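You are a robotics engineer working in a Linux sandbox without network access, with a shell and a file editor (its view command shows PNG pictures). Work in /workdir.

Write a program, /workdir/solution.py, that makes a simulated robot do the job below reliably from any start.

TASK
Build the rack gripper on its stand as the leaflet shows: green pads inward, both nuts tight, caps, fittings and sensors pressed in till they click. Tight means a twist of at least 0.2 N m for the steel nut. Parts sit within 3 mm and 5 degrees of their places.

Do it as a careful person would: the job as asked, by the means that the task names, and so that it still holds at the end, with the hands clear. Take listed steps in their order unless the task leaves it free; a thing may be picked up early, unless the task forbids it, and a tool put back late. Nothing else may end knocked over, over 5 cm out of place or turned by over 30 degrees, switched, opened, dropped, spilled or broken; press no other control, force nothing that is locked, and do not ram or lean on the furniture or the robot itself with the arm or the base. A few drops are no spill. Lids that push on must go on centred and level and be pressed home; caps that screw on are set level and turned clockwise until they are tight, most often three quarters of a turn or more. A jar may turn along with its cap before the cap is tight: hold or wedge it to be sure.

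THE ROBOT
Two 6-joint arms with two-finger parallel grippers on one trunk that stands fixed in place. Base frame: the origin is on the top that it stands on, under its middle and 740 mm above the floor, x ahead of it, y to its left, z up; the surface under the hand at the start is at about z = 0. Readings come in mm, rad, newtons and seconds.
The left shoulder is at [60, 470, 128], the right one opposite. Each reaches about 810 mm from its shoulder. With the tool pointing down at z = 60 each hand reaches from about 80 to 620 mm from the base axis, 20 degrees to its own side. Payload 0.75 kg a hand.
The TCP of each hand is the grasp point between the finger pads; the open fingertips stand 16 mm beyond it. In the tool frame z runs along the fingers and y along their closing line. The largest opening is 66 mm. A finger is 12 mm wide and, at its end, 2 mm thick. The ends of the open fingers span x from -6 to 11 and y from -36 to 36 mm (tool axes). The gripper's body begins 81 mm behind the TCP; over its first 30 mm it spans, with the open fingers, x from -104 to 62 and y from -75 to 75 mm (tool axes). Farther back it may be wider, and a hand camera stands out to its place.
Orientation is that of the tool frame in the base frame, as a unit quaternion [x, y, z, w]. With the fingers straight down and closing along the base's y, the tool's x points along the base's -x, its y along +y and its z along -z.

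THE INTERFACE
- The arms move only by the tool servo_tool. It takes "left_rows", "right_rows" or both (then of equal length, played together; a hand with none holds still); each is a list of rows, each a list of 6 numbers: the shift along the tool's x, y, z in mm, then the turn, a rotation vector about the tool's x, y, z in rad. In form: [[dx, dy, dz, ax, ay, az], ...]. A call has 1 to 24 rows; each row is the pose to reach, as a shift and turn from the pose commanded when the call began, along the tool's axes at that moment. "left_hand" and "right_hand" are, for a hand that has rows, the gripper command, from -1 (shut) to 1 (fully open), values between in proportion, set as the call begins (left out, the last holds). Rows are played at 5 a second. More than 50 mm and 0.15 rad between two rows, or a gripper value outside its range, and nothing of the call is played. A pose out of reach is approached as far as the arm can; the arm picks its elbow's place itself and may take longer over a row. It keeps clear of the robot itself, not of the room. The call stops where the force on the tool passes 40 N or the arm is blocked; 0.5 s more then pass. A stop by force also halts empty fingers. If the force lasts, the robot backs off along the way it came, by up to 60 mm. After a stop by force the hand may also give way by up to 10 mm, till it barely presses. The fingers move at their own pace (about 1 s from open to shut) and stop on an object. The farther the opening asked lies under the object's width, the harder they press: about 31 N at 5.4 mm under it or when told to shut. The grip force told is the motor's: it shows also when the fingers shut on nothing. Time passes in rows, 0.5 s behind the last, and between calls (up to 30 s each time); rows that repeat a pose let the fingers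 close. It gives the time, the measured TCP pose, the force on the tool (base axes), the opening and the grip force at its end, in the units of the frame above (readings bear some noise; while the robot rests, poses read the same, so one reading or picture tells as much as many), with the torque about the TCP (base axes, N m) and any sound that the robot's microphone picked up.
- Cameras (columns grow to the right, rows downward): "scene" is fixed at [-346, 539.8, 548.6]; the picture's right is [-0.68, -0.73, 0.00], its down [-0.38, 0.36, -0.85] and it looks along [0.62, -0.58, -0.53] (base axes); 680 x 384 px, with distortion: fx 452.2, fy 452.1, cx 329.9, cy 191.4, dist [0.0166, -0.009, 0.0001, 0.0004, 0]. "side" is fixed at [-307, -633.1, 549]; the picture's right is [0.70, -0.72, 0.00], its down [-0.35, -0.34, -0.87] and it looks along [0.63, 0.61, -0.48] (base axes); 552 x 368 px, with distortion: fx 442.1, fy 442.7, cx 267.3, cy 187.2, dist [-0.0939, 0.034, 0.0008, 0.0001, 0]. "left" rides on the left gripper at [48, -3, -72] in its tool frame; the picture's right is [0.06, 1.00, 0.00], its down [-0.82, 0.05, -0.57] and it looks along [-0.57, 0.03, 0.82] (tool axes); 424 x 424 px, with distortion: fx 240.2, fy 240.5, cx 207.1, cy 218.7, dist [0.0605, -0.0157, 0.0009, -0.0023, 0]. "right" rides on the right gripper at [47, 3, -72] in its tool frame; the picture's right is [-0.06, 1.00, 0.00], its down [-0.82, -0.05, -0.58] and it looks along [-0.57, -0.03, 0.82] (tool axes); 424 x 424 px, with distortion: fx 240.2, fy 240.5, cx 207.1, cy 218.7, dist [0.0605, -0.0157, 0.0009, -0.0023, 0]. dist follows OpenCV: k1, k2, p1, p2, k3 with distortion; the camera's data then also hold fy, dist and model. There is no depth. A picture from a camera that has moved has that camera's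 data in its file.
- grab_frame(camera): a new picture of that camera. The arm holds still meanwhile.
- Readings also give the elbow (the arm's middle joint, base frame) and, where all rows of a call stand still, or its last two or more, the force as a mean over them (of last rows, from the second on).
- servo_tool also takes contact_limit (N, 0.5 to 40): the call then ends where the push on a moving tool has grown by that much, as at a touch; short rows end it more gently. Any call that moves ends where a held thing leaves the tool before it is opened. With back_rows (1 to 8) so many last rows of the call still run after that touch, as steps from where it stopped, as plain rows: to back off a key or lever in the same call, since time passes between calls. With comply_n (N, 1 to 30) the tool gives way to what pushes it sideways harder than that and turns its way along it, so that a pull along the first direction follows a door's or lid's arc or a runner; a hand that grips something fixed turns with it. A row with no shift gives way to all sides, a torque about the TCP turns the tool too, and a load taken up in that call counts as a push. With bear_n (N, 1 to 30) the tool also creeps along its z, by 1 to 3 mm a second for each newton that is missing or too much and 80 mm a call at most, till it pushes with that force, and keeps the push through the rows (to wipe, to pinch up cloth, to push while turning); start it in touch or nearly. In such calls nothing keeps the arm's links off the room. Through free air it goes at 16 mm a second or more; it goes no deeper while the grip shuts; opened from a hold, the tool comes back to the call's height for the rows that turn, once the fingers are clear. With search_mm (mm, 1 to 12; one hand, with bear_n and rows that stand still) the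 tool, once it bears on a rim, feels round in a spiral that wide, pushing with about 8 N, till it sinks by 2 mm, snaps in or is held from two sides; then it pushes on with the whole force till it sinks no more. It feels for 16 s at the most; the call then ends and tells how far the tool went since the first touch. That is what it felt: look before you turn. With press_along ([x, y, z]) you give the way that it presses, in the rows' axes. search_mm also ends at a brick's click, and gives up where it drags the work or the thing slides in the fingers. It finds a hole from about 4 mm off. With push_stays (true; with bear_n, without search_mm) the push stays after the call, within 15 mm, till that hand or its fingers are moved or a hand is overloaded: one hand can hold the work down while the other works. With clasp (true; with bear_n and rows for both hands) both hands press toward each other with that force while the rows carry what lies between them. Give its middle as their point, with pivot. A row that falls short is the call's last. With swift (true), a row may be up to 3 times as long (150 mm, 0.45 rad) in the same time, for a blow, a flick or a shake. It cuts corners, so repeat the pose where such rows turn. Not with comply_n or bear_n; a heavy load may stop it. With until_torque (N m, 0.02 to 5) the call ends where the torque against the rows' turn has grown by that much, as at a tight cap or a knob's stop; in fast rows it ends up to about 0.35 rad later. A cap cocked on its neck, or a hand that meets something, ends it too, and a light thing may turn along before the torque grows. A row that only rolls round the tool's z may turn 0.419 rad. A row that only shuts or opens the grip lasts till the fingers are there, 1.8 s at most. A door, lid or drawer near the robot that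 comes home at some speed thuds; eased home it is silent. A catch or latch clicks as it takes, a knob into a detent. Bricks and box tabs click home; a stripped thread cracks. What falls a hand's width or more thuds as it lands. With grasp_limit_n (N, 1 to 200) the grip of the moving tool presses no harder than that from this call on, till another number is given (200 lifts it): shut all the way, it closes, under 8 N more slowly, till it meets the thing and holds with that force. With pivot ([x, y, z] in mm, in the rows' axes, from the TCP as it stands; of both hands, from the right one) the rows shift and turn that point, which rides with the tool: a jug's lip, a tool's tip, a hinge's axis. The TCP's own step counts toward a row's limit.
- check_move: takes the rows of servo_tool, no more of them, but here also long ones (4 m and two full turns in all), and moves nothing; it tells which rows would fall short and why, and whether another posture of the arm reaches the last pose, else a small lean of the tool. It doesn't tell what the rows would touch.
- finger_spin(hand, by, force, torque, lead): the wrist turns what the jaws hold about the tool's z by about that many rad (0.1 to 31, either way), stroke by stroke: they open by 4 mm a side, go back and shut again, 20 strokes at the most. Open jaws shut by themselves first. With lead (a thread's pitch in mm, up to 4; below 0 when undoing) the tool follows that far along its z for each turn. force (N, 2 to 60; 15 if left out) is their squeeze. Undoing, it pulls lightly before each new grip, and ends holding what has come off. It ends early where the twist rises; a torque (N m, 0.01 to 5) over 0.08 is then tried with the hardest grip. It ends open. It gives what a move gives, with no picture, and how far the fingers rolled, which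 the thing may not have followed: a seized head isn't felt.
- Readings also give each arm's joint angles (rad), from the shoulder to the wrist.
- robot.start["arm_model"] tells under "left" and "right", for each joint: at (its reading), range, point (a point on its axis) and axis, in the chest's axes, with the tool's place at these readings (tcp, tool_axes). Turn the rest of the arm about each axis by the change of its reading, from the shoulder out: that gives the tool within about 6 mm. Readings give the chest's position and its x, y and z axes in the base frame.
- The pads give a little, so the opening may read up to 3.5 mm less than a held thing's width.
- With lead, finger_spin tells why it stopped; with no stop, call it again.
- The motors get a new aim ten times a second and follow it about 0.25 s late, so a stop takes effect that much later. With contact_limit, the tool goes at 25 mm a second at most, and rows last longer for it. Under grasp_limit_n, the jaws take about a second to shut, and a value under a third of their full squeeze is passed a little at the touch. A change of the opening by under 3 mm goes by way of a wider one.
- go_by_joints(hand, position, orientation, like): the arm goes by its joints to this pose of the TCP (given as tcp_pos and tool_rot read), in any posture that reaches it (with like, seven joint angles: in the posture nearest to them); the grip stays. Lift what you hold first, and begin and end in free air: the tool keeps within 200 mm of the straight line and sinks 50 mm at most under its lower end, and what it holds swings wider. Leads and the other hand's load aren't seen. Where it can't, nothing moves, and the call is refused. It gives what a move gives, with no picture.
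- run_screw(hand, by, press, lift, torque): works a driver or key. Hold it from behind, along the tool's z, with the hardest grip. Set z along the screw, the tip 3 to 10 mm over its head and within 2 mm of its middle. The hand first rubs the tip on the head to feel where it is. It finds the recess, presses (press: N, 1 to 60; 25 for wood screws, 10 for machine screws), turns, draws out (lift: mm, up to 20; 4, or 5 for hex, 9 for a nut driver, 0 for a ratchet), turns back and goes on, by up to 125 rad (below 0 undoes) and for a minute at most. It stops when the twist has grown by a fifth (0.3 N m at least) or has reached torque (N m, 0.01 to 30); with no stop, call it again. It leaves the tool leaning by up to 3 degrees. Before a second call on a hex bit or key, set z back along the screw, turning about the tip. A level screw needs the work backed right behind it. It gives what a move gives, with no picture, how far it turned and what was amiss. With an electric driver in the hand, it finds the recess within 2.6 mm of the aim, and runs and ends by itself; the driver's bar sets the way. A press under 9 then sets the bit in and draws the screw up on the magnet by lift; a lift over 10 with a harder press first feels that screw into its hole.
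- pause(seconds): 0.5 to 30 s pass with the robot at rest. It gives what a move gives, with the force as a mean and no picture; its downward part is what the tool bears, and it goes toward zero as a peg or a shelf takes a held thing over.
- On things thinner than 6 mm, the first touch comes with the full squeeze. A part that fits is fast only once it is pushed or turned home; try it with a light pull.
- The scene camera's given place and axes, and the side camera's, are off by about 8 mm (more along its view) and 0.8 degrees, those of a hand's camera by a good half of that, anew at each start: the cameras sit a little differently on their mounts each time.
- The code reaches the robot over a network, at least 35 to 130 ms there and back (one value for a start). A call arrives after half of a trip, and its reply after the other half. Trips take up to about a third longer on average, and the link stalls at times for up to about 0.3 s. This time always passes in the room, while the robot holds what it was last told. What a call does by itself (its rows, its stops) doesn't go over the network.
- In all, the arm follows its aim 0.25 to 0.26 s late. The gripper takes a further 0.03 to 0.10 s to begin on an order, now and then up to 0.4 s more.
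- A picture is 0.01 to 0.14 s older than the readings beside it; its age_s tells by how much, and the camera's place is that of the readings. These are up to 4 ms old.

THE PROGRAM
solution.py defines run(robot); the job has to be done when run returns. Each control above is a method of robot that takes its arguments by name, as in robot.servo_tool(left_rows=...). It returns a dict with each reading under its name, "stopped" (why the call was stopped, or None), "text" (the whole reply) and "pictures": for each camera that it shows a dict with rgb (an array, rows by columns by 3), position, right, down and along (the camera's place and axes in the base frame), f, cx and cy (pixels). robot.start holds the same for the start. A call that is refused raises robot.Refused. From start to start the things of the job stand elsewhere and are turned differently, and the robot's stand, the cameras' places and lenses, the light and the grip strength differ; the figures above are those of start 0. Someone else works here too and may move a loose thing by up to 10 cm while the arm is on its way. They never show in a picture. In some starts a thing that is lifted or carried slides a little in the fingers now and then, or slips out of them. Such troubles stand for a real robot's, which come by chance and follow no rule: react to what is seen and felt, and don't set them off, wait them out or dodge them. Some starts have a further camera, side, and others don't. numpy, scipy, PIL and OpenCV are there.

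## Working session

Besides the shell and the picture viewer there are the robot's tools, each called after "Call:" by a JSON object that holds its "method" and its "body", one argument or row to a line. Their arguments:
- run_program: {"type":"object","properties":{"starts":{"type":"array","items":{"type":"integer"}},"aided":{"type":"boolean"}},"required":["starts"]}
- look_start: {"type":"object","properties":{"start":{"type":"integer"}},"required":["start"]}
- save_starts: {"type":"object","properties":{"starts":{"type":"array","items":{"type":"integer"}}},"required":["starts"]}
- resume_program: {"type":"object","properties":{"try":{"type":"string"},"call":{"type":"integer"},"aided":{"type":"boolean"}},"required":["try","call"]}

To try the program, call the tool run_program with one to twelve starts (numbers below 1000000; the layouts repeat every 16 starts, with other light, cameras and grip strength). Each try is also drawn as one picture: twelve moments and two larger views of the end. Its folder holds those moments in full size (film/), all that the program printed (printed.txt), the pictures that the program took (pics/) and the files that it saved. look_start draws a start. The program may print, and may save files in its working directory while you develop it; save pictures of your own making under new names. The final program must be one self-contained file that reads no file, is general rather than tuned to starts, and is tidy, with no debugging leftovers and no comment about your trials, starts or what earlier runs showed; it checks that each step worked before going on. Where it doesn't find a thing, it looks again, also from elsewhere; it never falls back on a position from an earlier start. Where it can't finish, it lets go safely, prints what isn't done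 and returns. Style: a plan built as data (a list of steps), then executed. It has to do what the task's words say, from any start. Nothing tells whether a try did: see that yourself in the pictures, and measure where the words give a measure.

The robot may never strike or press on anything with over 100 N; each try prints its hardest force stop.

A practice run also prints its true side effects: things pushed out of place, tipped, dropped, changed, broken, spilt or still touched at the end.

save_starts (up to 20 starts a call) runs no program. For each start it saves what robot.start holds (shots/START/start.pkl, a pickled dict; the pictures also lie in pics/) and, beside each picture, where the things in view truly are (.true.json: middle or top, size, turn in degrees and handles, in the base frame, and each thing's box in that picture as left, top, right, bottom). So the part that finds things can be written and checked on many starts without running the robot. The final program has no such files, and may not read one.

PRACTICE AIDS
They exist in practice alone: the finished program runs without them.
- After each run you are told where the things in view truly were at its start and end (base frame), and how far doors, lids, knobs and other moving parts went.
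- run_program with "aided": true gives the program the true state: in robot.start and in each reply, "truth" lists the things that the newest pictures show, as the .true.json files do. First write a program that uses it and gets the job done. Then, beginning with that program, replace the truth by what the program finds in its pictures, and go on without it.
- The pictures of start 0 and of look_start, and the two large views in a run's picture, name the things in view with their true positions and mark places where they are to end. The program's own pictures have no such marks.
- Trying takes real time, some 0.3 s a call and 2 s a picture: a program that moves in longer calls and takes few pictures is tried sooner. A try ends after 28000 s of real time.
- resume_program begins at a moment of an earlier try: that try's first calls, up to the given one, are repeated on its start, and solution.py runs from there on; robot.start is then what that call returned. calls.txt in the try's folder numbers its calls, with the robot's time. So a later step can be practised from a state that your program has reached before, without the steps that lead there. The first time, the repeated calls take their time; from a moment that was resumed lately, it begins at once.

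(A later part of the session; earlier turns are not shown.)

Call:
{"method": "run_program", "body": {
  "starts": [113,114,115,116,117,118,119,120,121,122,123,124],
  "aided": true
}}

```text
start 113: the program ran to its end; ended at 1945 s after 1345 calls; force stops 0; side effects: none; picture: runs/027_start113/film.png
truly, at the start (base frame, mm): wrist plate middle [302.0, 368.0, 5.0], turned -97.0 degrees; gripper housing middle [140.0, 273.0, 9.0], turned 130.0 degrees; brass pinion middle [539.0, -247.0, 11.0], turned 172.0 degrees; gripper cover middle [388.0, 223.0, 4.0], turned -45.0 degrees; toothed jaw middle [176.0, 41.0, 21.0], turned -73.0 degrees; gripper finger middle [445.0, -158.0, 40.0], turned 89.0 degrees; toothed jaw middle [231.0, -183.0, 21.0], turned -104.0 degrees; gripper finger middle [105.0, -277.0, 40.0], turned -139.0 degrees; steel nut middle [98.0, -40.0, 8.0], turned 60.0 degrees; finger cap middle [458.0, 0.0, 8.0], turned 82.0 degrees; air fitting middle [387.0, -281.0, 14.0], turned 0.0 degrees; jaw sensor middle [415.0, -94.0, 20.0], turned 58.0 degrees; steel nut middle [437.0, -427.0, 8.0], turned 15.0 degrees; finger cap middle [428.0, -284.0, 8.0], turned -140.0 degrees; air fitting middle [430.0, 54.0, 14.0], turned 41.0 degrees; jaw sensor middle [303.0, -414.0, 20.0], turned -31.0 degrees
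truly, at the end (base frame, mm): wrist plate middle [315.0, 40.0, 39.0], turned 90.0 degrees; gripper housing middle [316.0, 39.0, 53.0], turned -90.0 degrees; brass pinion middle [315.0, 40.0, 62.0], turned 165.0 degrees; gripper cover middle [315.0, 39.0, 66.0], turned -90.0 degrees; toothed jaw middle [315.0, 63.0, 72.0], turned 90.0 degrees; gripper finger middle [349.0, -113.0, 12.0], turned 149.0 degrees; toothed jaw middle [315.0, 15.0, 72.0], turned -90.0 degrees; gripper finger middle [315.0, 109.0, 113.0], turned 90.0 degrees; steel nut middle [315.0, 68.0, 78.0], turned 8.0 degrees; finger cap middle [315.0, 100.0, 92.0], turned -156.0 degrees; air fitting middle [274.0, -31.0, 62.0], turned 3.0 degrees; jaw sensor middle [358.0, -31.0, 66.0], turned -136.0 degrees; steel nut middle [315.0, 12.0, 78.0], turned -90.0 degrees; finger cap middle [315.0, -22.0, 92.0], turned 128.0 degrees; air fitting middle [274.0, 109.0, 62.0], turned 44.0 degrees; jaw sensor middle [358.0, 109.0, 66.0], turned 151.0 degrees
FAILED centre the right jaw the finger is not where it was

start 114: the program ran to its end; ended at 3220 s after 1856 calls; force stops 1, the hardest at 42 N; side effects: none; picture: runs/027_start114/film.png
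truly, at the start (base frame, mm): wrist plate middle [474.0, 345.0, 5.0], turned -64.0 degrees; gripper housing middle [339.0, 365.0, 9.0], turned -94.0 degrees; brass pinion middle [294.0, -299.0, 11.0], turned 29.0 degrees; gripper cover middle [148.0, 150.0, 4.0], turned 167.0 degrees; toothed jaw middle [198.0, -138.0, 21.0], turned 82.0 degrees; gripper finger middle [421.0, -94.0, 40.0], turned 146.0 degrees; toothed jaw middle [280.0, -170.0, 21.0], turned -74.0 degrees; gripper finger middle [504.0, -366.0, 40.0], turned 45.0 degrees; steel nut middle [347.0, -429.0, 8.0], turned -141.0 degrees; finger cap middle [71.0, -173.0, 8.0], turned 54.0 degrees; air fitting middle [426.0, -146.0, 14.0], turned 148.0 degrees; jaw sensor middle [344.0, -305.0, 20.0], turned 145.0 degrees; steel nut middle [619.0, -238.0, 8.0], turned 83.0 degrees; finger cap middle [214.0, -402.0, 8.0], turned 59.0 degrees; air fitting middle [483.0, -258.0, 14.0], turned -172.0 degrees; jaw sensor middle [384.0, -357.0, 20.0], turned -100.0 degrees
truly, at the end (base frame, mm): wrist plate middle [315.0, 40.0, 39.0], turned 90.0 degrees; gripper housing middle [315.0, 40.0, 53.0], turned -90.0 degrees; gripper cover middle [315.0, 41.0, 66.0], turned -90.0 degrees; toothed jaw middle [315.0, 62.0, 72.0], turned 90.0 degrees; gripper finger middle [314.0, -30.0, 113.0], turned -90.0 degrees; toothed jaw middle [314.0, 15.0, 72.0], turned -90.0 degrees; gripper finger middle [264.0, 200.0, 21.0], turned 10.0 degrees; steel nut middle [315.0, 68.0, 78.0], turned 123.0 degrees; finger cap middle [315.0, 99.0, 92.0], turned -21.0 degrees; air fitting middle [273.0, -30.0, 62.0], turned 147.0 degrees; jaw sensor middle [152.0, 54.0, 8.0], turned -176.0 degrees; jaw sensor middle [152.0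, -73.0, 8.0], turned 166.0 degrees; rotor bucket middle [310.0, 530.0, 43.0], turned -90.0 degrees; rotor bucket middle [395.0, 530.0, 43.0], turned -90.0 degrees; tube adapter middle [220.0, 615.0, 23.0], turned -90.0 degrees; tube adapter middle [305.0, 615.0, 23.0], turned -90.0 degrees
FAILED centre the left jaw the left jaw did not slide to its place
FAILED centre the left jaw the finger is not where it was
FAILED press in the left sensor the sensor is not where it was
FAILED press in the right sensor the sensor is not where it was

start 115: the program ran to its end; ended at 412 s after 221 calls; force stops 0; side effects: none; picture: runs/027_start115/film.png
truly, at the start (base frame, mm): wrist plate middle [452.0, 205.0, 5.0], turned 47.0 degrees; gripper housing middle [273.0, 263.0, 9.0], turned 56.0 degrees; brass pinion middle [80.0, -139.0, 11.0], turned 50.0 degrees; gripper cover middle [422.0, 343.0, 4.0], turned -73.0 degrees; toothed jaw middle [218.0, -92.0, 21.0], turned -58.0 degrees; gripper finger middle [344.0, -486.0, 40.0], turned -3.0 degrees; toothed jaw middle [324.0, -217.0, 21.0], turned -105.0 degrees; gripper finger middle [455.0, -349.0, 40.0], turned -163.0 degrees; steel nut middle [160.0, -336.0, 8.0], turned -165.0 degrees; finger cap middle [296.0, 121.0, 8.0], turned -91.0 degrees; air fitting middle [487.0, -181.0, 14.0], turned -8.0 degrees; jaw sensor middle [508.0, 6.0, 20.0], turned 27.0 degrees; steel nut middle [384.0, -362.0, 8.0], turned 124.0 degrees; finger cap middle [254.0, 31.0, 8.0], turned -148.0 degrees; air fitting middle [230.0, -236.0, 14.0], turned 152.0 degrees; jaw sensor middle [307.0, -381.0, 20.0], turned 99.0 degrees
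truly, at the end (base frame, mm): wrist plate middle [452.0, 205.0, 5.0], turned 47.0 degrees; gripper housing middle [273.0, 263.0, 9.0], turned 56.0 degrees; brass pinion middle [80.0, -139.0, 11.0], turned 50.0 degrees; gripper cover middle [422.0, 343.0, 4.0], turned -73.0 degrees; toothed jaw middle [218.0, -92.0, 21.0], turned -58.0 degrees; gripper finger middle [344.0, -486.0, 40.0], turned -3.0 degrees; toothed jaw middle [324.0, -217.0, 21.0], turned -105.0 degrees; gripper finger middle [455.0, -349.0, 40.0], turned -163.0 degrees; steel nut middle [160.0, -336.0, 8.0], turned -165.0 degrees; finger cap middle [296.0, 121.0, 8.0], turned -91.0 degrees; air fitting middle [487.0, -181.0, 14.0], turned -8.0 degrees; jaw sensor middle [508.0, 6.0, 20.0], turned 27.0 degrees; steel nut middle [384.0, -362.0, 8.0], turned 124.0 degrees; finger cap middle [254.0, 31.0, 8.0], turned -148.0 degrees; air fitting middle [230.0, -236.0, 14.0], turned 152.0 degrees; jaw sensor middle [307.0, -381.0, 20.0], turned 99.0 degrees
FAILED mount the wrist plate no wrist plate was found

start 116: the program ran to its end; ended at 1467 s after 956 calls; force stops 0; side effects: none; picture: runs/027_start116/film.png
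truly, at the start (base frame, mm): wrist plate middle [431.0, 164.0, 5.0], turned -92.0 degrees; gripper housing middle [108.0, 278.0, 9.0], turned 70.0 degrees; brass pinion middle [421.0, -182.0, 11.0], turned 99.0 degrees; gripper cover middle [311.0, 202.0, 4.0], turned -146.0 degrees; toothed jaw middle [170.0, -214.0, 21.0], turned 27.0 degrees; gripper finger middle [425.0, -19.0, 40.0], turned 93.0 degrees; toothed jaw middle [296.0, -249.0, 21.0], turned -94.0 degrees; gripper finger middle [449.0, -354.0, 40.0], turned 1.0 degrees; steel nut middle [273.0, -437.0, 8.0], turned 45.0 degrees; finger cap middle [184.0, -9.0, 8.0], turned -97.0 degrees; air fitting middle [553.0, -346.0, 14.0], turned -30.0 degrees; jaw sensor middle [411.0, -129.0, 20.0], turned -173.0 degrees; steel nut middle [137.0, -348.0, 8.0], turned 136.0 degrees; finger cap middle [413.0, -288.0, 8.0], turned -3.0 degrees; air fitting middle [395.0, 199.0, 14.0], turned -30.0 degrees; jaw sensor middle [481.0, -297.0, 20.0], turned -114.0 degrees
truly, at the end (base frame, mm): wrist plate middle [314.0, -11.0, 39.0], turned 90.0 degrees; gripper housing middle [315.0, -11.0, 53.0], turned -90.0 degrees; brass pinion middle [315.0, -11.0, 62.0], turned -164.0 degrees; gripper cover middle [314.0, -10.0, 66.0], turned 91.0 degrees; toothed jaw middle [315.0, 13.0, 72.0], turned 90.0 degrees; gripper finger middle [414.0, 28.0, 20.0], turned -47.0 degrees; toothed jaw middle [316.0, -35.0, 72.0], turned -90.0 degrees; gripper finger middle [316.0, 59.0, 113.0], turned 89.0 degrees; steel nut middle [314.0, 17.0, 78.0], turned 96.0 degrees; finger cap middle [184.0, -9.0, 8.0], turned -97.0 degrees; air fitting middle [553.0, -346.0, 14.0], turned -30.0 degrees; jaw sensor middle [411.0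, -129.0, 20.0], turned -173.0 degrees; steel nut middle [314.0, -39.0, 78.0], turned -13.0 degrees; finger cap middle [413.0, -288.0, 8.0], turned -3.0 degrees; air fitting middle [395.0, 199.0, 14.0], turned -30.0 degrees; jaw sensor middle [481.0, -297.0, 20.0], turned -114.0 degrees
FAILED mount the right finger the finger is not where it was

start 117: the program ran to its end; ended at 1450 s after 959 calls; force stops 0; side effects: none; picture: runs/027_start117/film.png
truly, at the start (base frame, mm): wrist plate middle [438.0, 96.0, 5.0], turned -94.0 degrees; gripper housing middle [259.0, 330.0, 9.0], turned -78.0 degrees; brass pinion middle [165.0, -51.0, 11.0], turned -13.0 degrees; gripper cover middle [420.0, 228.0, 4.0], turned -134.0 degrees; toothed jaw middle [110.0, -76.0, 21.0], turned 90.0 degrees; gripper finger middle [542.0, -176.0, 40.0], turned -73.0 degrees; toothed jaw middle [488.0, -334.0, 21.0], turned 147.0 degrees; gripper finger middle [377.0, -386.0, 40.0], turned 94.0 degrees; steel nut middle [146.0, -288.0, 8.0], turned 109.0 degrees; finger cap middle [234.0, -111.0, 8.0], turned 95.0 degrees; air fitting middle [290.0, -120.0, 14.0], turned -34.0 degrees; jaw sensor middle [411.0, -240.0, 20.0], turned -11.0 degrees; steel nut middle [620.0, -187.0, 8.0], turned -159.0 degrees; finger cap middle [256.0, -316.0, 8.0], turned -123.0 degrees; air fitting middle [181.0, 43.0, 14.0], turned -50.0 degrees; jaw sensor middle [306.0, -255.0, 20.0], turned -12.0 degrees
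truly, at the end (base frame, mm): wrist plate middle [314.0, 40.0, 39.0], turned 90.0 degrees; gripper housing middle [314.0, 40.0, 53.0], turned -90.0 degrees; brass pinion middle [314.0, 40.0, 62.0], turned -105.0 degrees; gripper cover middle [315.0, 41.0, 66.0], turned -91.0 degrees; toothed jaw middle [313.0, 64.0, 72.0], turned 90.0 degrees; gripper finger middle [542.0, -176.0, 40.0], turned -73.0 degrees; toothed jaw middle [314.0, 17.0, 72.0], turned -90.0 degrees; gripper finger middle [313.0, 109.0, 113.0], turned 91.0 degrees; steel nut middle [315.0, 68.0, 78.0], turned -2.0 degrees; finger cap middle [234.0, -111.0, 8.0], turned 95.0 degrees; air fitting middle [290.0, -120.0, 14.0], turned -34.0 degrees; jaw sensor middle [411.0, -240.0, 20.0], turned -11.0 degrees; steel nut middle [314.0, 12.0, 78.0], turned 146.0 degrees; finger cap middle [256.0, -316.0, 8.0], turned -123.0 degrees; air fitting middle [181.0, 43.0, 14.0], turned -50.0 degrees; jaw sensor middle [306.0, -255.0, 20.0], turned -12.0 degrees
FAILED mount the right finger no way was found to carry the finger

start 118: the program ran to its end; ended at 706 s after 449 calls; force stops 0; side effects: none; picture: runs/027_start118/film.png
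truly, at the start (base frame, mm): wrist plate middle [374.0, 110.0, 5.0], turned 91.0 degrees; gripper housing middle [37.0, 307.0, 9.0], turned 98.0 degrees; brass pinion middle [166.0, 9.0, 11.0], turned 96.0 degrees; gripper cover middle [289.0, 365.0, 4.0], turned -80.0 degrees; toothed jaw middle [336.0, -311.0, 21.0], turned 90.0 degrees; gripper finger middle [234.0, -267.0, 40.0], turned 86.0 degrees; toothed jaw middle [231.0, -146.0, 21.0], turned -99.0 degrees; gripper finger middle [229.0, -387.0, 40.0], turned 89.0 degrees; steel nut middle [134.0, -343.0, 8.0], turned 87.0 degrees; finger cap middle [368.0, -53.0, 8.0], turned -115.0 degrees; air fitting middle [363.0, 22.0, 14.0], turned -160.0 degrees; jaw sensor middle [453.0, -253.0, 20.0], turned 19.0 degrees; steel nut middle [123.0, -229.0, 8.0], turned 98.0 degrees; finger cap middle [406.0, -195.0, 8.0], turned 123.0 degrees; air fitting middle [67.0, 39.0, 14.0], turned -126.0 degrees; jaw sensor middle [568.0, -257.0, 20.0], turned 83.0 degrees
truly, at the end (base frame, mm): wrist plate middle [265.0, 40.0, 39.0], turned -90.0 degrees; gripper housing middle [265.0, 40.0, 53.0], turned -90.0 degrees; brass pinion middle [266.0, 40.0, 63.0], turned 7.0 degrees; gripper cover middle [289.0, 365.0, 4.0], turned -80.0 degrees; toothed jaw middle [266.0, 62.0, 73.0], turned 91.0 degrees; gripper finger middle [234.0, -267.0, 40.0], turned 86.0 degrees; toothed jaw middle [230.0, -152.0, 21.0], turned -103.0 degrees; gripper finger middle [229.0, -387.0, 40.0], turned 89.0 degrees; steel nut middle [134.0, -343.0, 8.0], turned 87.0 degrees; finger cap middle [368.0, -53.0, 8.0], turned -115.0 degrees; air fitting middle [363.0, 22.0, 14.0], turned -160.0 degrees; jaw sensor middle [453.0, -253.0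, 20.0], turned 19.0 degrees; steel nut middle [123.0, -229.0, 8.0], turned 98.0 degrees; finger cap middle [406.0, -195.0, 8.0], turned 123.0 degrees; air fitting middle [67.0, 39.0, 14.0], turned -126.0 degrees; jaw sensor middle [568.0, -257.0, 20.0], turned 83.0 degrees
FAILED mount the right jaw the right arm was stopped on its way

start 119: the program ran to its end; ended at 1125 s after 636 calls; force stops 0; side effects: none; picture: runs/027_start119/film.png
truly, at the start (base frame, mm): wrist plate middle [378.0, 238.0, 5.0], turned -170.0 degrees; gripper housing middle [233.0, 186.0, 9.0], turned 91.0 degrees; brass pinion middle [270.0, -156.0, 11.0], turned -77.0 degrees; gripper cover middle [398.0, 318.0, 4.0], turned 174.0 degrees; toothed jaw middle [570.0, -264.0, 21.0], turned 159.0 degrees; gripper finger middle [343.0, -179.0, 40.0], turned -94.0 degrees; toothed jaw middle [262.0, -391.0, 21.0], turned 111.0 degrees; gripper finger middle [458.0, -431.0, 40.0], turned -101.0 degrees; steel nut middle [299.0, -278.0, 8.0], turned -49.0 degrees; finger cap middle [676.0, -279.0, 8.0], turned 55.0 degrees; air fitting middle [495.0, -36.0, 14.0], turned -79.0 degrees; jaw sensor middle [139.0, -208.0, 20.0], turned 87.0 degrees; steel nut middle [506.0, -342.0, 8.0], turned -73.0 degrees; finger cap middle [261.0, -218.0, 8.0], turned -9.0 degrees; air fitting middle [396.0, -393.0, 14.0], turned 176.0 degrees; jaw sensor middle [477.0, -129.0, 20.0], turned 71.0 degrees
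truly, at the end (base frame, mm): wrist plate middle [365.0, -10.0, 39.0], turned 91.0 degrees; gripper housing middle [365.0, -10.0, 53.0], turned -90.0 degrees; brass pinion middle [365.0, -10.0, 63.0], turned -165.0 degrees; gripper cover middle [398.0, 318.0, 4.0], turned 174.0 degrees; toothed jaw middle [570.0, -264.0, 21.0], turned 159.0 degrees; gripper finger middle [343.0, -179.0, 40.0], turned -94.0 degrees; toothed jaw middle [365.0, 15.0, 73.0], turned 90.0 degrees; gripper finger middle [458.0, -431.0, 40.0], turned -101.0 degrees; steel nut middle [299.0, -278.0, 8.0], turned -49.0 degrees; finger cap middle [150.0, -3.0, 8.0], turned 175.0 degrees; air fitting middle [495.0, -36.0, 14.0], turned -79.0 degrees; jaw sensor middle [139.0, -208.0, 20.0], turned 87.0 degrees; steel nut middle [506.0, -342.0, 8.0], turned -73.0 degrees; finger cap middle [261.0, -218.0, 8.0], turned -9.0 degrees; air fitting middle [396.0, -393.0, 14.0], turned 176.0 degrees; jaw sensor middle [477.0, -129.0, 20.0], turned 71.0 degrees
FAILED mount the right jaw no way was found to carry the jaw

start 120: the program ran to its end; ended at 1430 s after 929 calls; force stops 0; side effects: none; picture: runs/027_start120/film.png
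truly, at the start (base frame, mm): wrist plate middle [405.0, 176.0, 5.0], turned -119.0 degrees; gripper housing middle [169.0, 254.0, 9.0], turned -35.0 degrees; brass pinion middle [337.0, -251.0, 11.0], turned 167.0 degrees; gripper cover middle [490.0, 299.0, 4.0], turned -9.0 degrees; toothed jaw middle [180.0, 27.0, 21.0], turned 90.0 degrees; gripper finger middle [168.0, -112.0, 40.0], turned -169.0 degrees; toothed jaw middle [395.0, -456.0, 21.0], turned 39.0 degrees; gripper finger middle [511.0, -489.0, 40.0], turned 167.0 degrees; steel nut middle [267.0, -233.0, 8.0], turned 8.0 degrees; finger cap middle [516.0, 66.0, 8.0], turned -155.0 degrees; air fitting middle [116.0, -213.0, 14.0], turned -28.0 degrees; jaw sensor middle [606.0, -319.0, 20.0], turned 46.0 degrees; steel nut middle [168.0, -330.0, 8.0], turned -57.0 degrees; finger cap middle [672.0, -325.0, 8.0], turned -60.0 degrees; air fitting middle [477.0, 62.0, 14.0], turned 61.0 degrees; jaw sensor middle [530.0, -299.0, 20.0], turned -93.0 degrees
truly, at the end (base frame, mm): wrist plate middle [365.0, -10.0, 39.0], turned -90.0 degrees; gripper housing middle [365.0, -10.0, 53.0], turned -90.0 degrees; brass pinion middle [365.0, -10.0, 62.0], turned -106.0 degrees; gripper cover middle [366.0, -10.0, 66.0], turned -90.0 degrees; toothed jaw middle [366.0, 15.0, 72.0], turned 90.0 degrees; gripper finger middle [366.0, 60.0, 113.0], turned 89.0 degrees; toothed jaw middle [365.0, -33.0, 72.0], turned -90.0 degrees; gripper finger middle [511.0, -489.0, 40.0], turned 167.0 degrees; steel nut middle [365.0, 18.0, 78.0], turned -100.0 degrees; finger cap middle [516.0, 66.0, 8.0], turned -155.0 degrees; air fitting middle [116.0, -213.0, 14.0], turned -28.0 degrees; jaw sensor middle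 [606.0, -319.0, 20.0], turned 46.0 degrees; steel nut middle [365.0, -38.0, 78.0], turned -174.0 degrees; finger cap middle [672.0, -325.0, 8.0], turned -60.0 degrees; air fitting middle [477.0, 62.0, 14.0], turned 61.0 degrees; jaw sensor middle [530.0, -299.0, 20.0], turned -93.0 degrees
FAILED mount the right finger no way was found to carry the finger

start 121: the program ran to its end; ended at 1096 s after 688 calls; force stops 0; side effects: none; picture: runs/027_start121/film.png
truly, at the start (base frame, mm): wrist plate middle [359.0, 252.0, 5.0], turned -77.0 degrees; gripper housing middle [122.0, 249.0, 9.0], turned -46.0 degrees; brass pinion middle [311.0, -101.0, 11.0], turned 108.0 degrees; gripper cover middle [392.0, 368.0, 4.0], turned 92.0 degrees; toothed jaw middle [233.0, -372.0, 21.0], turned 104.0 degrees; gripper finger middle [190.0, -84.0, 40.0], turned 113.0 degrees; toothed jaw middle [107.0, -221.0, 21.0], turned 38.0 degrees; gripper finger middle [407.0, -360.0, 40.0], turned 71.0 degrees; steel nut middle [267.0, -116.0, 8.0], turned 50.0 degrees; finger cap middle [200.0, -282.0, 8.0], turned -26.0 degrees; air fitting middle [436.0, -103.0, 14.0], turned 157.0 degrees; jaw sensor middle [428.0, -203.0, 20.0], turned 23.0 degrees; steel nut middle [162.0, -380.0, 8.0], turned -152.0 degrees; finger cap middle [276.0, 186.0, 8.0], turned 94.0 degrees; air fitting middle [412.0, 86.0, 14.0], turned 175.0 degrees; jaw sensor middle [365.0, -291.0, 20.0], turned -11.0 degrees
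truly, at the end (base frame, mm): wrist plate middle [315.0, 41.0, 39.0], turned 90.0 degrees; gripper housing middle [316.0, 40.0, 53.0], turned -90.0 degrees; brass pinion middle [315.0, 40.0, 62.0], turned -164.0 degrees; gripper cover middle [315.0, 39.0, 66.0], turned 90.0 degrees; toothed jaw middle [316.0, 17.0, 72.0], turned -90.0 degrees; gripper finger middle [190.0, -84.0, 40.0], turned 113.0 degrees; toothed jaw middle [316.0, 65.0, 72.0], turned 90.0 degrees; gripper finger middle [407.0, -360.0, 40.0], turned 71.0 degrees; steel nut middle [315.0, 68.0, 78.0], turned -65.0 degrees; finger cap middle [200.0, -282.0, 8.0], turned -26.0 degrees; air fitting middle [436.0, -103.0, 14.0], turned 157.0 degrees; jaw sensor middle [428.0, -203.0, 20.0], turned 23.0 degrees; steel nut middle [162.0, -380.0, 8.0], turned -152.0 degrees; finger cap middle [276.0, 186.0, 8.0], turned 94.0 degrees; air fitting middle [412.0, 86.0, 14.0], turned 175.0 degrees; jaw sensor middle [365.0, -291.0, 20.0], turned -11.0 degrees
FAILED screw on the right nut no way was found to carry the nut

start 122: the program ran to its end; ended at 541 s after 357 calls; force stops 0; side effects: none; picture: runs/027_start122/film.png
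truly, at the start (base frame, mm): wrist plate middle [230.0, 243.0, 5.0], turned 137.0 degrees; gripper housing middle [35.0, 160.0, 9.0], turned 152.0 degrees; brass pinion middle [481.0, -213.0, 11.0], turned 26.0 degrees; gripper cover middle [272.0, 391.0, 4.0], turned 148.0 degrees; toothed jaw middle [-13.0, -99.0, 21.0], turned 169.0 degrees; gripper finger middle [233.0, -150.0, 40.0], turned 9.0 degrees; toothed jaw middle [320.0, -416.0, 21.0], turned -172.0 degrees; gripper finger middle [135.0, -203.0, 40.0], turned -102.0 degrees; steel nut middle [457.0, -264.0, 8.0], turned -43.0 degrees; finger cap middle [366.0, 11.0, 8.0], turned 95.0 degrees; air fitting middle [414.0, -199.0, 14.0], turned 6.0 degrees; jaw sensor middle [358.0, 110.0, 20.0], turned -69.0 degrees; steel nut middle [43.0, -281.0, 8.0], turned -1.0 degrees; finger cap middle [460.0, -310.0, 8.0], turned 133.0 degrees; air fitting middle [99.0, -140.0, 14.0], turned -3.0 degrees; jaw sensor middle [314.0, -275.0, 20.0], turned 144.0 degrees
truly, at the end (base frame, mm): wrist plate middle [266.0, 40.0, 39.0], turned 90.0 degrees; gripper housing middle [265.0, 40.0, 53.0], turned -90.0 degrees; brass pinion middle [265.0, 40.0, 63.0], turned 11.0 degrees; gripper cover middle [272.0, 391.0, 4.0], turned 148.0 degrees; toothed jaw middle [-13.0, -99.0, 21.0], turned 169.0 degrees; gripper finger middle [233.0, -150.0, 40.0], turned 9.0 degrees; toothed jaw middle [265.0, 64.0, 73.0], turned 90.0 degrees; gripper finger middle [135.0, -203.0, 40.0], turned -102.0 degrees; steel nut middle [457.0, -264.0, 8.0], turned -43.0 degrees; finger cap middle [366.0, 11.0, 8.0], turned 95.0 degrees; air fitting middle [414.0, -199.0, 14.0], turned 6.0 degrees; jaw sensor middle [358.0, 110.0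, 20.0], turned -69.0 degrees; steel nut middle [43.0, -281.0, 8.0], turned -1.0 degrees; finger cap middle [460.0, -310.0, 8.0], turned 133.0 degrees; air fitting middle [99.0, -140.0, 14.0], turned -3.0 degrees; jaw sensor middle [314.0, -275.0, 20.0], turned 144.0 degrees
FAILED mount the right jaw the left arm was stopped on its way

start 123: the program ran to its end; ended at 3065 s after 1813 calls; force stops 0; side effects: none; picture: runs/027_start123/film.png
truly, at the start (base frame, mm): wrist plate middle [430.0, 229.0, 5.0], turned -133.0 degrees; gripper housing middle [200.0, 293.0, 9.0], turned -171.0 degrees; brass pinion middle [174.0, -52.0, 11.0], turned 23.0 degrees; gripper cover middle [419.0, 343.0, 4.0], turned 44.0 degrees; toothed jaw middle [492.0, -382.0, 21.0], turned -44.0 degrees; gripper finger middle [421.0, -15.0, 40.0], turned 21.0 degrees; toothed jaw middle [592.0, -264.0, 21.0], turned 158.0 degrees; gripper finger middle [431.0, 127.0, 40.0], turned 0.0 degrees; steel nut middle [207.0, -327.0, 8.0], turned 125.0 degrees; finger cap middle [201.0, 165.0, 8.0], turned 14.0 degrees; air fitting middle [430.0, -79.0, 14.0], turned -107.0 degrees; jaw sensor middle [408.0, -327.0, 20.0], turned 172.0 degrees; steel nut middle [214.0, 2.0, 8.0], turned -96.0 degrees; finger cap middle [285.0, -145.0, 8.0], turned -60.0 degrees; air fitting middle [118.0, -239.0, 14.0], turned -129.0 degrees; jaw sensor middle [271.0, -221.0, 20.0], turned -153.0 degrees
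truly, at the end (base frame, mm): wrist plate middle [315.0, 40.0, 39.0], turned 90.0 degrees; gripper housing middle [316.0, 40.0, 53.0], turned -90.0 degrees; brass pinion middle [315.0, 40.0, 62.0], turned -67.0 degrees; gripper cover middle [315.0, 40.0, 66.0], turned 90.0 degrees; toothed jaw middle [316.0, 64.0, 72.0], turned 90.0 degrees; gripper finger middle [315.0, -30.0, 113.0], turned -90.0 degrees; toothed jaw middle [315.0, 15.0, 72.0], turned -90.0 degrees; gripper finger middle [451.0, 80.0, 21.0], turned 136.0 degrees; steel nut middle [315.0, 12.0, 78.0], turned 27.0 degrees; finger cap middle [315.0, -21.0, 92.0], turned -17.0 degrees; air fitting middle [274.0, 110.0, 62.0], turned 163.0 degrees; jaw sensor middle [154.0, -60.0, 8.0], turned 12.0 degrees; steel nut middle [315.0, 68.0, 78.0], turned 136.0 degrees; finger cap middle [316.0, 101.0, 92.0], turned 22.0 degrees; air fitting middle [217.0, 39.0, 14.0], turned -44.0 degrees; jaw sensor middle [154.0, -15.0, 8.0], turned -170.0 degrees
FAILED centre the left jaw the finger is not where it was
FAILED press in the right fitting no fitting was found
FAILED press in the left sensor the sensor is not where it was
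FAILED press in the right sensor the left arm was stopped on its way

start 124: the program ran to its end; ended at 1367 s after 915 calls; force stops 0; side effects: none; picture: runs/027_start124/film.png
truly, at the start (base frame, mm): wrist plate middle [345.0, 173.0, 5.0], turned -81.0 degrees; gripper housing middle [152.0, 208.0, 9.0], turned 126.0 degrees; brass pinion middle [601.0, -342.0, 11.0], turned 166.0 degrees; gripper cover middle [446.0, 159.0, 4.0], turned 5.0 degrees; toothed jaw middle [210.0, -219.0, 21.0], turned 49.0 degrees; gripper finger middle [277.0, -341.0, 40.0], turned 91.0 degrees; toothed jaw middle [78.0, -286.0, 21.0], turned 47.0 degrees; gripper finger middle [482.0, -320.0, 40.0], turned -87.0 degrees; steel nut middle [307.0, -413.0, 8.0], turned 156.0 degrees; finger cap middle [310.0, -154.0, 8.0], turned 154.0 degrees; air fitting middle [353.0, -211.0, 14.0], turned 136.0 degrees; jaw sensor middle [278.0, -117.0, 20.0], turned 70.0 degrees; steel nut middle [512.0, -152.0, 8.0], turned 72.0 degrees; finger cap middle [248.0, -76.0, 8.0], turned -138.0 degrees; air fitting middle [457.0, 102.0, 14.0], turned 123.0 degrees; jaw sensor middle [481.0, -16.0, 20.0], turned -148.0 degrees
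truly, at the end (base frame, mm): wrist plate middle [366.0, -10.0, 39.0], turned -90.0 degrees; gripper housing middle [364.0, -10.0, 53.0], turned -90.0 degrees; brass pinion middle [364.0, -10.0, 62.0], turned -45.0 degrees; gripper cover middle [365.0, -11.0, 66.0], turned 90.0 degrees; toothed jaw middle [364.0, -34.0, 72.0], turned -90.0 degrees; gripper finger middle [277.0, -341.0, 40.0], turned 91.0 degrees; toothed jaw middle [364.0, 14.0, 72.0], turned 90.0 degrees; gripper finger middle [188.0, -36.0, 21.0], turned -4.0 degrees; steel nut middle [365.0, 18.0, 78.0], turned -14.0 degrees; finger cap middle [310.0, -154.0, 8.0], turned 154.0 degrees; air fitting middle [353.0, -211.0, 14.0], turned 136.0 degrees; jaw sensor middle [278.0, -117.0, 20.0], turned 70.0 degrees; steel nut middle [365.0, -38.0, 78.0], turned 81.0 degrees; finger cap middle [248.0, -76.0, 8.0], turned -138.0 degrees; air fitting middle [457.0, 102.0, 14.0], turned 123.0 degrees; jaw sensor middle [481.0, -16.0, 20.0], turned -148.0 degrees
FAILED mount the left finger the finger is not where it was
```

```bash
cd /workdir; ls runs | tail -20; wc -l dev/*.py; ls -la --time-style=full-iso runs/027_start113 | tail -8
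```

```text
024_start101
024_start106
024_start108
024_start109
024_start110
024_start99
025_start109
026_start109
027_start113
027_start114
027_start115
027_start116
027_start117
027_start118
027_start119
027_start120
027_start121
027_start122
027_start123
027_start124
   212 dev/arm.py
   130 dev/bench.py
   144 dev/calib.py
     1 dev/cfg.py
    84 dev/core.py
    11 dev/crop.py
    65 dev/dbg.py
    38 dev/env.py
    14 dev/fake.py
    91 dev/grasp.py
    44 dev/id2.py
    11 dev/lint.py
     9 dev/mem.py
    10 dev/off.py
    40 dev/parts.py
    81 dev/plan.py
    63 dev/room.py
   147 dev/seek.py
   104 dev/shape.py
    87 dev/survey.py
    16 dev/sv.py
    14 dev/t1.py
     4 dev/t3.py
    13 dev/t4.py
    19 dev/t5.py
     9 dev/t6.py
    25 dev/t7.py
     3 dev/t8.py
    19 dev/t9.py
   163 dev/view.py
   323 dev/work.py
    16 dev/x3.py
     7 dev/x4.py
     8 dev/x5.py
     4 dev/x6.py
  2029 total
-rw-r--r--  1 agent agent   1846899 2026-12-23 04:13:55.542046602 +0000 cp_999.pkl
drwxr-xr-x  2 agent agent      4096 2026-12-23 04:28:31.625382682 +0000 film
-rw-r--r--  1 agent agent   1190690 1970-01-01 00:00:00.000000000 +0000 film.png
-rw-r--r--  1 agent agent 140917721 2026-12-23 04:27:10.189386339 +0000 log.pkl
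drwxr-xr-x  2 agent agent     20480 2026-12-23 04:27:01.746917777 +0000 pics
-rw-r--r--  1 agent agent        59 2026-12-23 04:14:20.285486290 +0000 printed.txt
-rw-r--r--  1 agent agent    126004 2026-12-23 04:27:10.189386339 +0000 say.txt
-rw-r--r--  1 agent agent     88871 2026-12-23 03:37:12.174082803 +0000 solution.py
```

```bash
cd /workdir/dev; cat core.py shape.py parts.py
```

```text
import re

import numpy as np
import cv2
from scipy.ndimage import distance_transform_edt
from scipy.spatial.transform import Rotation


# ---------------------------------------------------------------- geometry

def turn(vector):
    return cv2.Rodrigues(np.asarray(vector, float))[0]


def turn_vector(rotation):
    return Rotation.from_matrix(rotation).as_rotvec()


def about(axis, degrees):
    return turn(np.eye(3)["xyz".index(axis)] * np.radians(degrees))


def pose(position=(0, 0, 0), rotation=None):
    result = np.eye(4)
    result[:3, 3] = position
    if rotation is not None:
        result[:3, :3] = rotation
    return result


def upright(x, y, z=0.0, yaw=0.0):
    return pose((x, y, z), about("z", yaw))


def raised(frame, height):
    return pose((0, 0, height)) @ frame


def inverse(frame):
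    return pose(-frame[:3, :3].T @ frame[:3, 3], frame[:3, :3].T)


def carry(frame, points):
    return np.asarray(points, float) @ frame[:3, :3].T + frame[:3, 3]


def nudge(frame, step):
    """The frame shifted by step[:3] and turned by step[3:], both along its own axes."""
    return frame @ pose(step[:3], turn(step[3:]))


def difference(frame, other):
    """The step that nudges frame onto other."""
    relative = inverse(frame) @ other
    return np.r_[relative[:3, 3], turn_vector(relative[:3, :3])]


def yaw_of(frame):
    return np.degrees(np.arctan2(frame[1, 0] - frame[0, 1], frame[0, 0] + frame[1, 1]))


def tilt_of(frame):
    return np.degrees(np.arccos(np.clip(frame[2, 2], -1, 1)))


def wrap(degrees, period=360.0):
    return (degrees + period / 2) % period - period / 2


def norm(vector):
    return float(np.linalg.norm(vector))


def adjoint(frame):
    """Turns a nudge along the frame's axes into the same motion as shift at the origin and turn."""
    rotation, result = frame[:3, :3], np.zeros((6, 6))
    result[:3, :3] = result[3:, 3:] = rotation
    result[:3, 3:] = np.cross(frame[:3, 3], rotation.T).T
    return result


def camera_frame(picture):
    left, _, right = np.linalg.svd(np.array([picture["right"], picture["down"], picture["along"]], float).T)
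    return pose(picture["position"], left @ right)


# ---------------------------------------------------------------- shapes

def box(x0, x1, y0, y1, z0, z1):
    return ("box", x0, x1, y0, y1, z0, z1)


def slab(length, width, z0, z1, x=0.0, y=0.0):
    return box(x - length / 2, x + length / 2, y - width / 2, y + width / 2, z0, z1)


def rod(diameter, z0, z1, x=0.0, y=0.0):
    return ("rod", x, y, diameter / 2, z0, z1)


class Shape:
    """A body made of boxes and upright rods, with the edges that it shows to a camera."""

    def __init__(self, solids, marks=(), step=2.5, like=None):
        self.boxes = np.array([s[1:] for s in solids if s[0] == "box"], float).reshape(-1, 6)
        self.rods = np.array([s[1:] for s in solids if s[0] == "rod"], float).reshape(-1, 5)
        self.counts = []
        self.like, self.step = like, step
        points, tangents, across = [], [], []
        for outline, is_mark in [(s, False) for s in solids] + [(m, True) for m in marks]:
            for p, t, a in self._edges(outline, is_mark):
                points.append(p)
                tangents.append(t)
                across.append(a * (not is_mark))
        points, tangents, across = map(np.concatenate, (points, tangents, across))
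        other = np.cross(tangents, across)
        filled = sum(self.holds(points + 0.1 * (i * across + j * other)).astype(int) for i in (-1, 1) for j in (-1, 1))
        self.keep = (filled % 2 == 1) | ~across.any(1) if like is None else like.keep
        self.points, self.tangents = points[self.keep], tangents[self.keep]
        flanks = [np.c_[np.tile(r[:3], (len(t), 1)), r[3] + t * (r[4] - r[3])]
                  for r in self.rods for t in [self._spread(r[4] - r[3], 0.6)]]
        self.flanks = np.concatenate(flanks) if flanks else np.zeros((0, 4))
        self.low, self.high = points.min(0), points.max(0)

    def _spread(self, length, share=1.0):
        count = max(1, round(length / (self.step * share))) if self.like is None else self.like.counts[len(self.counts)]
        self.counts.append(count)
        return (np.arange(count) + 0.5) / count

    def _edges(self, outline, top_only):
        if outline[0] == "rod":
            _, x, y, radius, z0, z1 = outline
            for z in (z1,) if top_only else (z0, z1):
                angle = 2 * np.pi * self._spread(max(2 * np.pi * radius, 12 * self.step * 0.6), 0.6)
                out = np.c_[np.cos(angle), np.sin(angle), 0 * angle]
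                yield [x, y, z] + radius * out, np.cross([0, 0, 1.0], out), out
            return
        limits = np.reshape(outline[1:], (3, 2)).astype(float)
        for axis in (0, 1) if top_only else (0, 1, 2):
            first, second = [k for k in range(3) if k != axis]
            for i in (0, 1):
                for j in (1,) if top_only else (0, 1):
                    t = self._spread(limits[axis, 1] - limits[axis, 0])
                    p = np.zeros((len(t), 3))
                    p[:, axis] = limits[axis, 0] + t * (limits[axis, 1] - limits[axis, 0])
                    p[:, first], p[:, second] = limits[first, i], limits[second, j]
                    yield p, np.tile(np.eye(3)[axis], (len(t), 1)), np.tile(np.eye(3)[first], (len(t), 1))

    def gap(self, points):
        """Distance of points from the body, zero inside it."""
        p = points[:, None]
        outside = np.maximum(np.maximum(self.boxes[:, 0::2] - p, p - self.boxes[:, 1::2]), 0)
        radial = np.linalg.norm(p[..., :2] - self.rods[:, :2], axis=2) - self.rods[:, 2]
        axial = np.maximum(self.rods[:, 3] - p[..., 2], p[..., 2] - self.rods[:, 4])
        return np.c_[np.linalg.norm(outside, axis=2), np.hypot(np.maximum(radial, 0), np.maximum(axial, 0))].min(1)

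    def holds(self, points):
        return self.gap(points) == 0

    def footprints(self):
        """The corners of each solid, for drawing it from above."""
        angles = np.linspace(0, 2 * np.pi, 12, endpoint=False)
        return ([np.array([[x0, y0, z0], [x1, y0, z1], [x1, y1, z1], [x0, y1, z0]]) for x0, x1, y0, y1, z0, z1 in self.boxes]
                + [np.c_[x + r * np.cos(angles), y + r * np.sin(angles), z0 + 0 * angles] for x, y, r, z0, _ in self.rods])

    def hides(self, points, eye, grow=-0.2):
        """Which points lie behind the body, grown by some mm, as seen from the eye."""
        start, way = points[:, None], (eye - points)[:, None] + 1e-9
        a, b = (self.boxes[:, 0::2] - grow - start) / way, (self.boxes[:, 1::2] + grow - start) / way
        hidden = (np.maximum(np.minimum(a, b).max(2), 0) < np.minimum(np.maximum(a, b).min(2), 1)).any(1)
        offset = start[..., :2] - self.rods[:, :2]
        square = (way[..., :2] ** 2).sum(2)
        middle = -(offset * way[..., :2]).sum(2) / square
        half = np.sqrt(np.maximum(middle ** 2 - ((offset ** 2).sum(2) - (self.rods[:, 2] + grow) ** 2) / square, 0))
        a, b = (self.rods[:, 3] - grow - start[..., 2]) / way[..., 2], (self.rods[:, 4] + grow - start[..., 2]) / way[..., 2]
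        enter = np.maximum(np.maximum(middle - half, np.minimum(a, b)), 0)
        leave = np.minimum(np.minimum(middle + half, np.maximum(a, b)), 1)
        return hidden | (enter < leave).any(1)

    def outline(self, eye):
        """All edge points and their tangents, the flanks of the rods as seen from the eye included."""
        toward = eye[:2] - self.flanks[:, :2]
        angle = np.arctan2(toward[:, 1], toward[:, 0])
        side = np.arccos(np.minimum(self.flanks[:, 2] / (np.linalg.norm(toward, axis=1) + 1e-9), 1))
        flanks = [np.c_[self.flanks[:, :2] + self.flanks[:, 2:3] * np.c_[np.cos(a), np.sin(a)], self.flanks[:, 3]]
                  for a in (angle - side, angle + side)]
        return (np.concatenate([self.points] + flanks),
                np.concatenate([self.tangents, np.tile([0, 0, 1.0], (2 * len(self.flanks), 1))]))


# ---------------------------------------------------------------- the parts

BOTH = (-1, 1)


class Kind:
    """A kind of part: its shape, how often it repeats in a full turn (0 if round), and where it is gripped."""

    def __init__(self, name, solids, marks=(), repeats=1, pinch=(0, 0, 0), width=0.0, step=2.0):
        self.name, self.repeats, self.pinch, self.width = name, repeats, np.array(pinch, float), width
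        self.shape, self.coarse = Shape(solids, marks, step), Shape(solids, marks, 2.5 * step)
        self.height = self.shape.high[2]
        self.rim = min(self.height - self.pinch[2], 16) + 10

    def fits(self, opening):
        return -4 < opening - self.width < 2


STAND = Kind("stand", [slab(200, 120, 4, 14), slab(79.5, 45.4, 14, 34)] + [rod(5.8, 34, 80, 28 * k) for k in BOTH], [], 2, step=3.5)
PLATE = Kind("wrist plate", [slab(84, 50, 0, 10)], [rod(7.2, 0, 10, 28 * k) for k in BOTH], 2, (0, 0, 6.5), 50, 2.5)
COVER = Kind("cover", [slab(92, 52, 0, 8)], [rod(7.3, 0, 8, 28 * k) for k in BOTH] + [rod(16, 0, 8)], 2, (0, 0, 6.5), 52, 2.5)
HOUSING = Kind("housing",
               [slab(180, 52, 0, 7.8), rod(4.9, 7.8, 15.6)]
               + [s for k in BOTH for s in (box(-90, 90, *sorted((19.1 * k, 26 * k)), 7.8, 18), slab(4.2, 38.2, 7.8, 18, 87.9 * k),
                                            slab(28.4, 11.8, 7.8, 18, 25.5 * k))]
               + [slab(27.6, 28.8, 0, 12.7, 69.8 * i, 40.4 * j) for i in BOTH for j in BOTH],
               [rod(7.4, 0, 18, 28 * k) for k in BOTH]
               + [rod(d, 0, 12.7, 70 * i, 42 * j) for i in BOTH for j in BOTH for d in (22.8, 18.1, 10.8 if j > 0 else 7.9)],
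               1, (0, 0, 11), 52, 3.0)
JAW = Kind("jaw", [box(26.5, 58.5, -18.5, 18.5, 0, 21.5), box(-58.5, 26.5, 8.5, 18.5, 0, 9.5),
                   slab(10, 10, 21.5, 30.5, 36.5), rod(6, 30.5, 39.5, 36.5)], [], 1, (33, 0, 19), 37)
FINGER = Kind("finger", [box(-20.5, 20.5, -12, 12, 0, 10), box(14, 20.5, -12, 12, 10, 75.5), box(3.5, 20.5, -12, 12, 75.5, 79),
                         box(9.7, 14, -11.4, 11.4, 45.7, 75.5)], [slab(10.6, 10.6, 0, 10, -8.5)], 1, (-7, 0, 6.5), 24)
PINION = Kind("pinion", [rod(14, 0, 19.8)], [rod(14, 0, 10), rod(12, 0, 21)], 0, (0, 0, 17.5), 14, 1.5)
NUT = Kind("nut", [rod(12, 0, 3.5), rod(27.1, 3.5, 16)], [rod(6.6, 0, 16)] * 4, 0, (0, 0, 9), 27)
CAP = Kind("cap", [rod(16, 0, 15.4)], [], 0, (0, 0, 9), 16, 1.5)
FITTING = Kind("fitting", [rod(6.6, 0, 8.5), rod(17.1, 8.5, 20.8), rod(15.2, 20.8, 28)], [rod(6.1, 0, 28)], 0, (0, 0, 16), 17, 1.5)
SENSOR = Kind("sensor", [rod(9.6, 0, 11), rod(17, 11, 15), rod(12.9, 15, 39.7)], [rod(12.9, 0, 33)], 0, (0, 0, 23), 13, 1.5)
```

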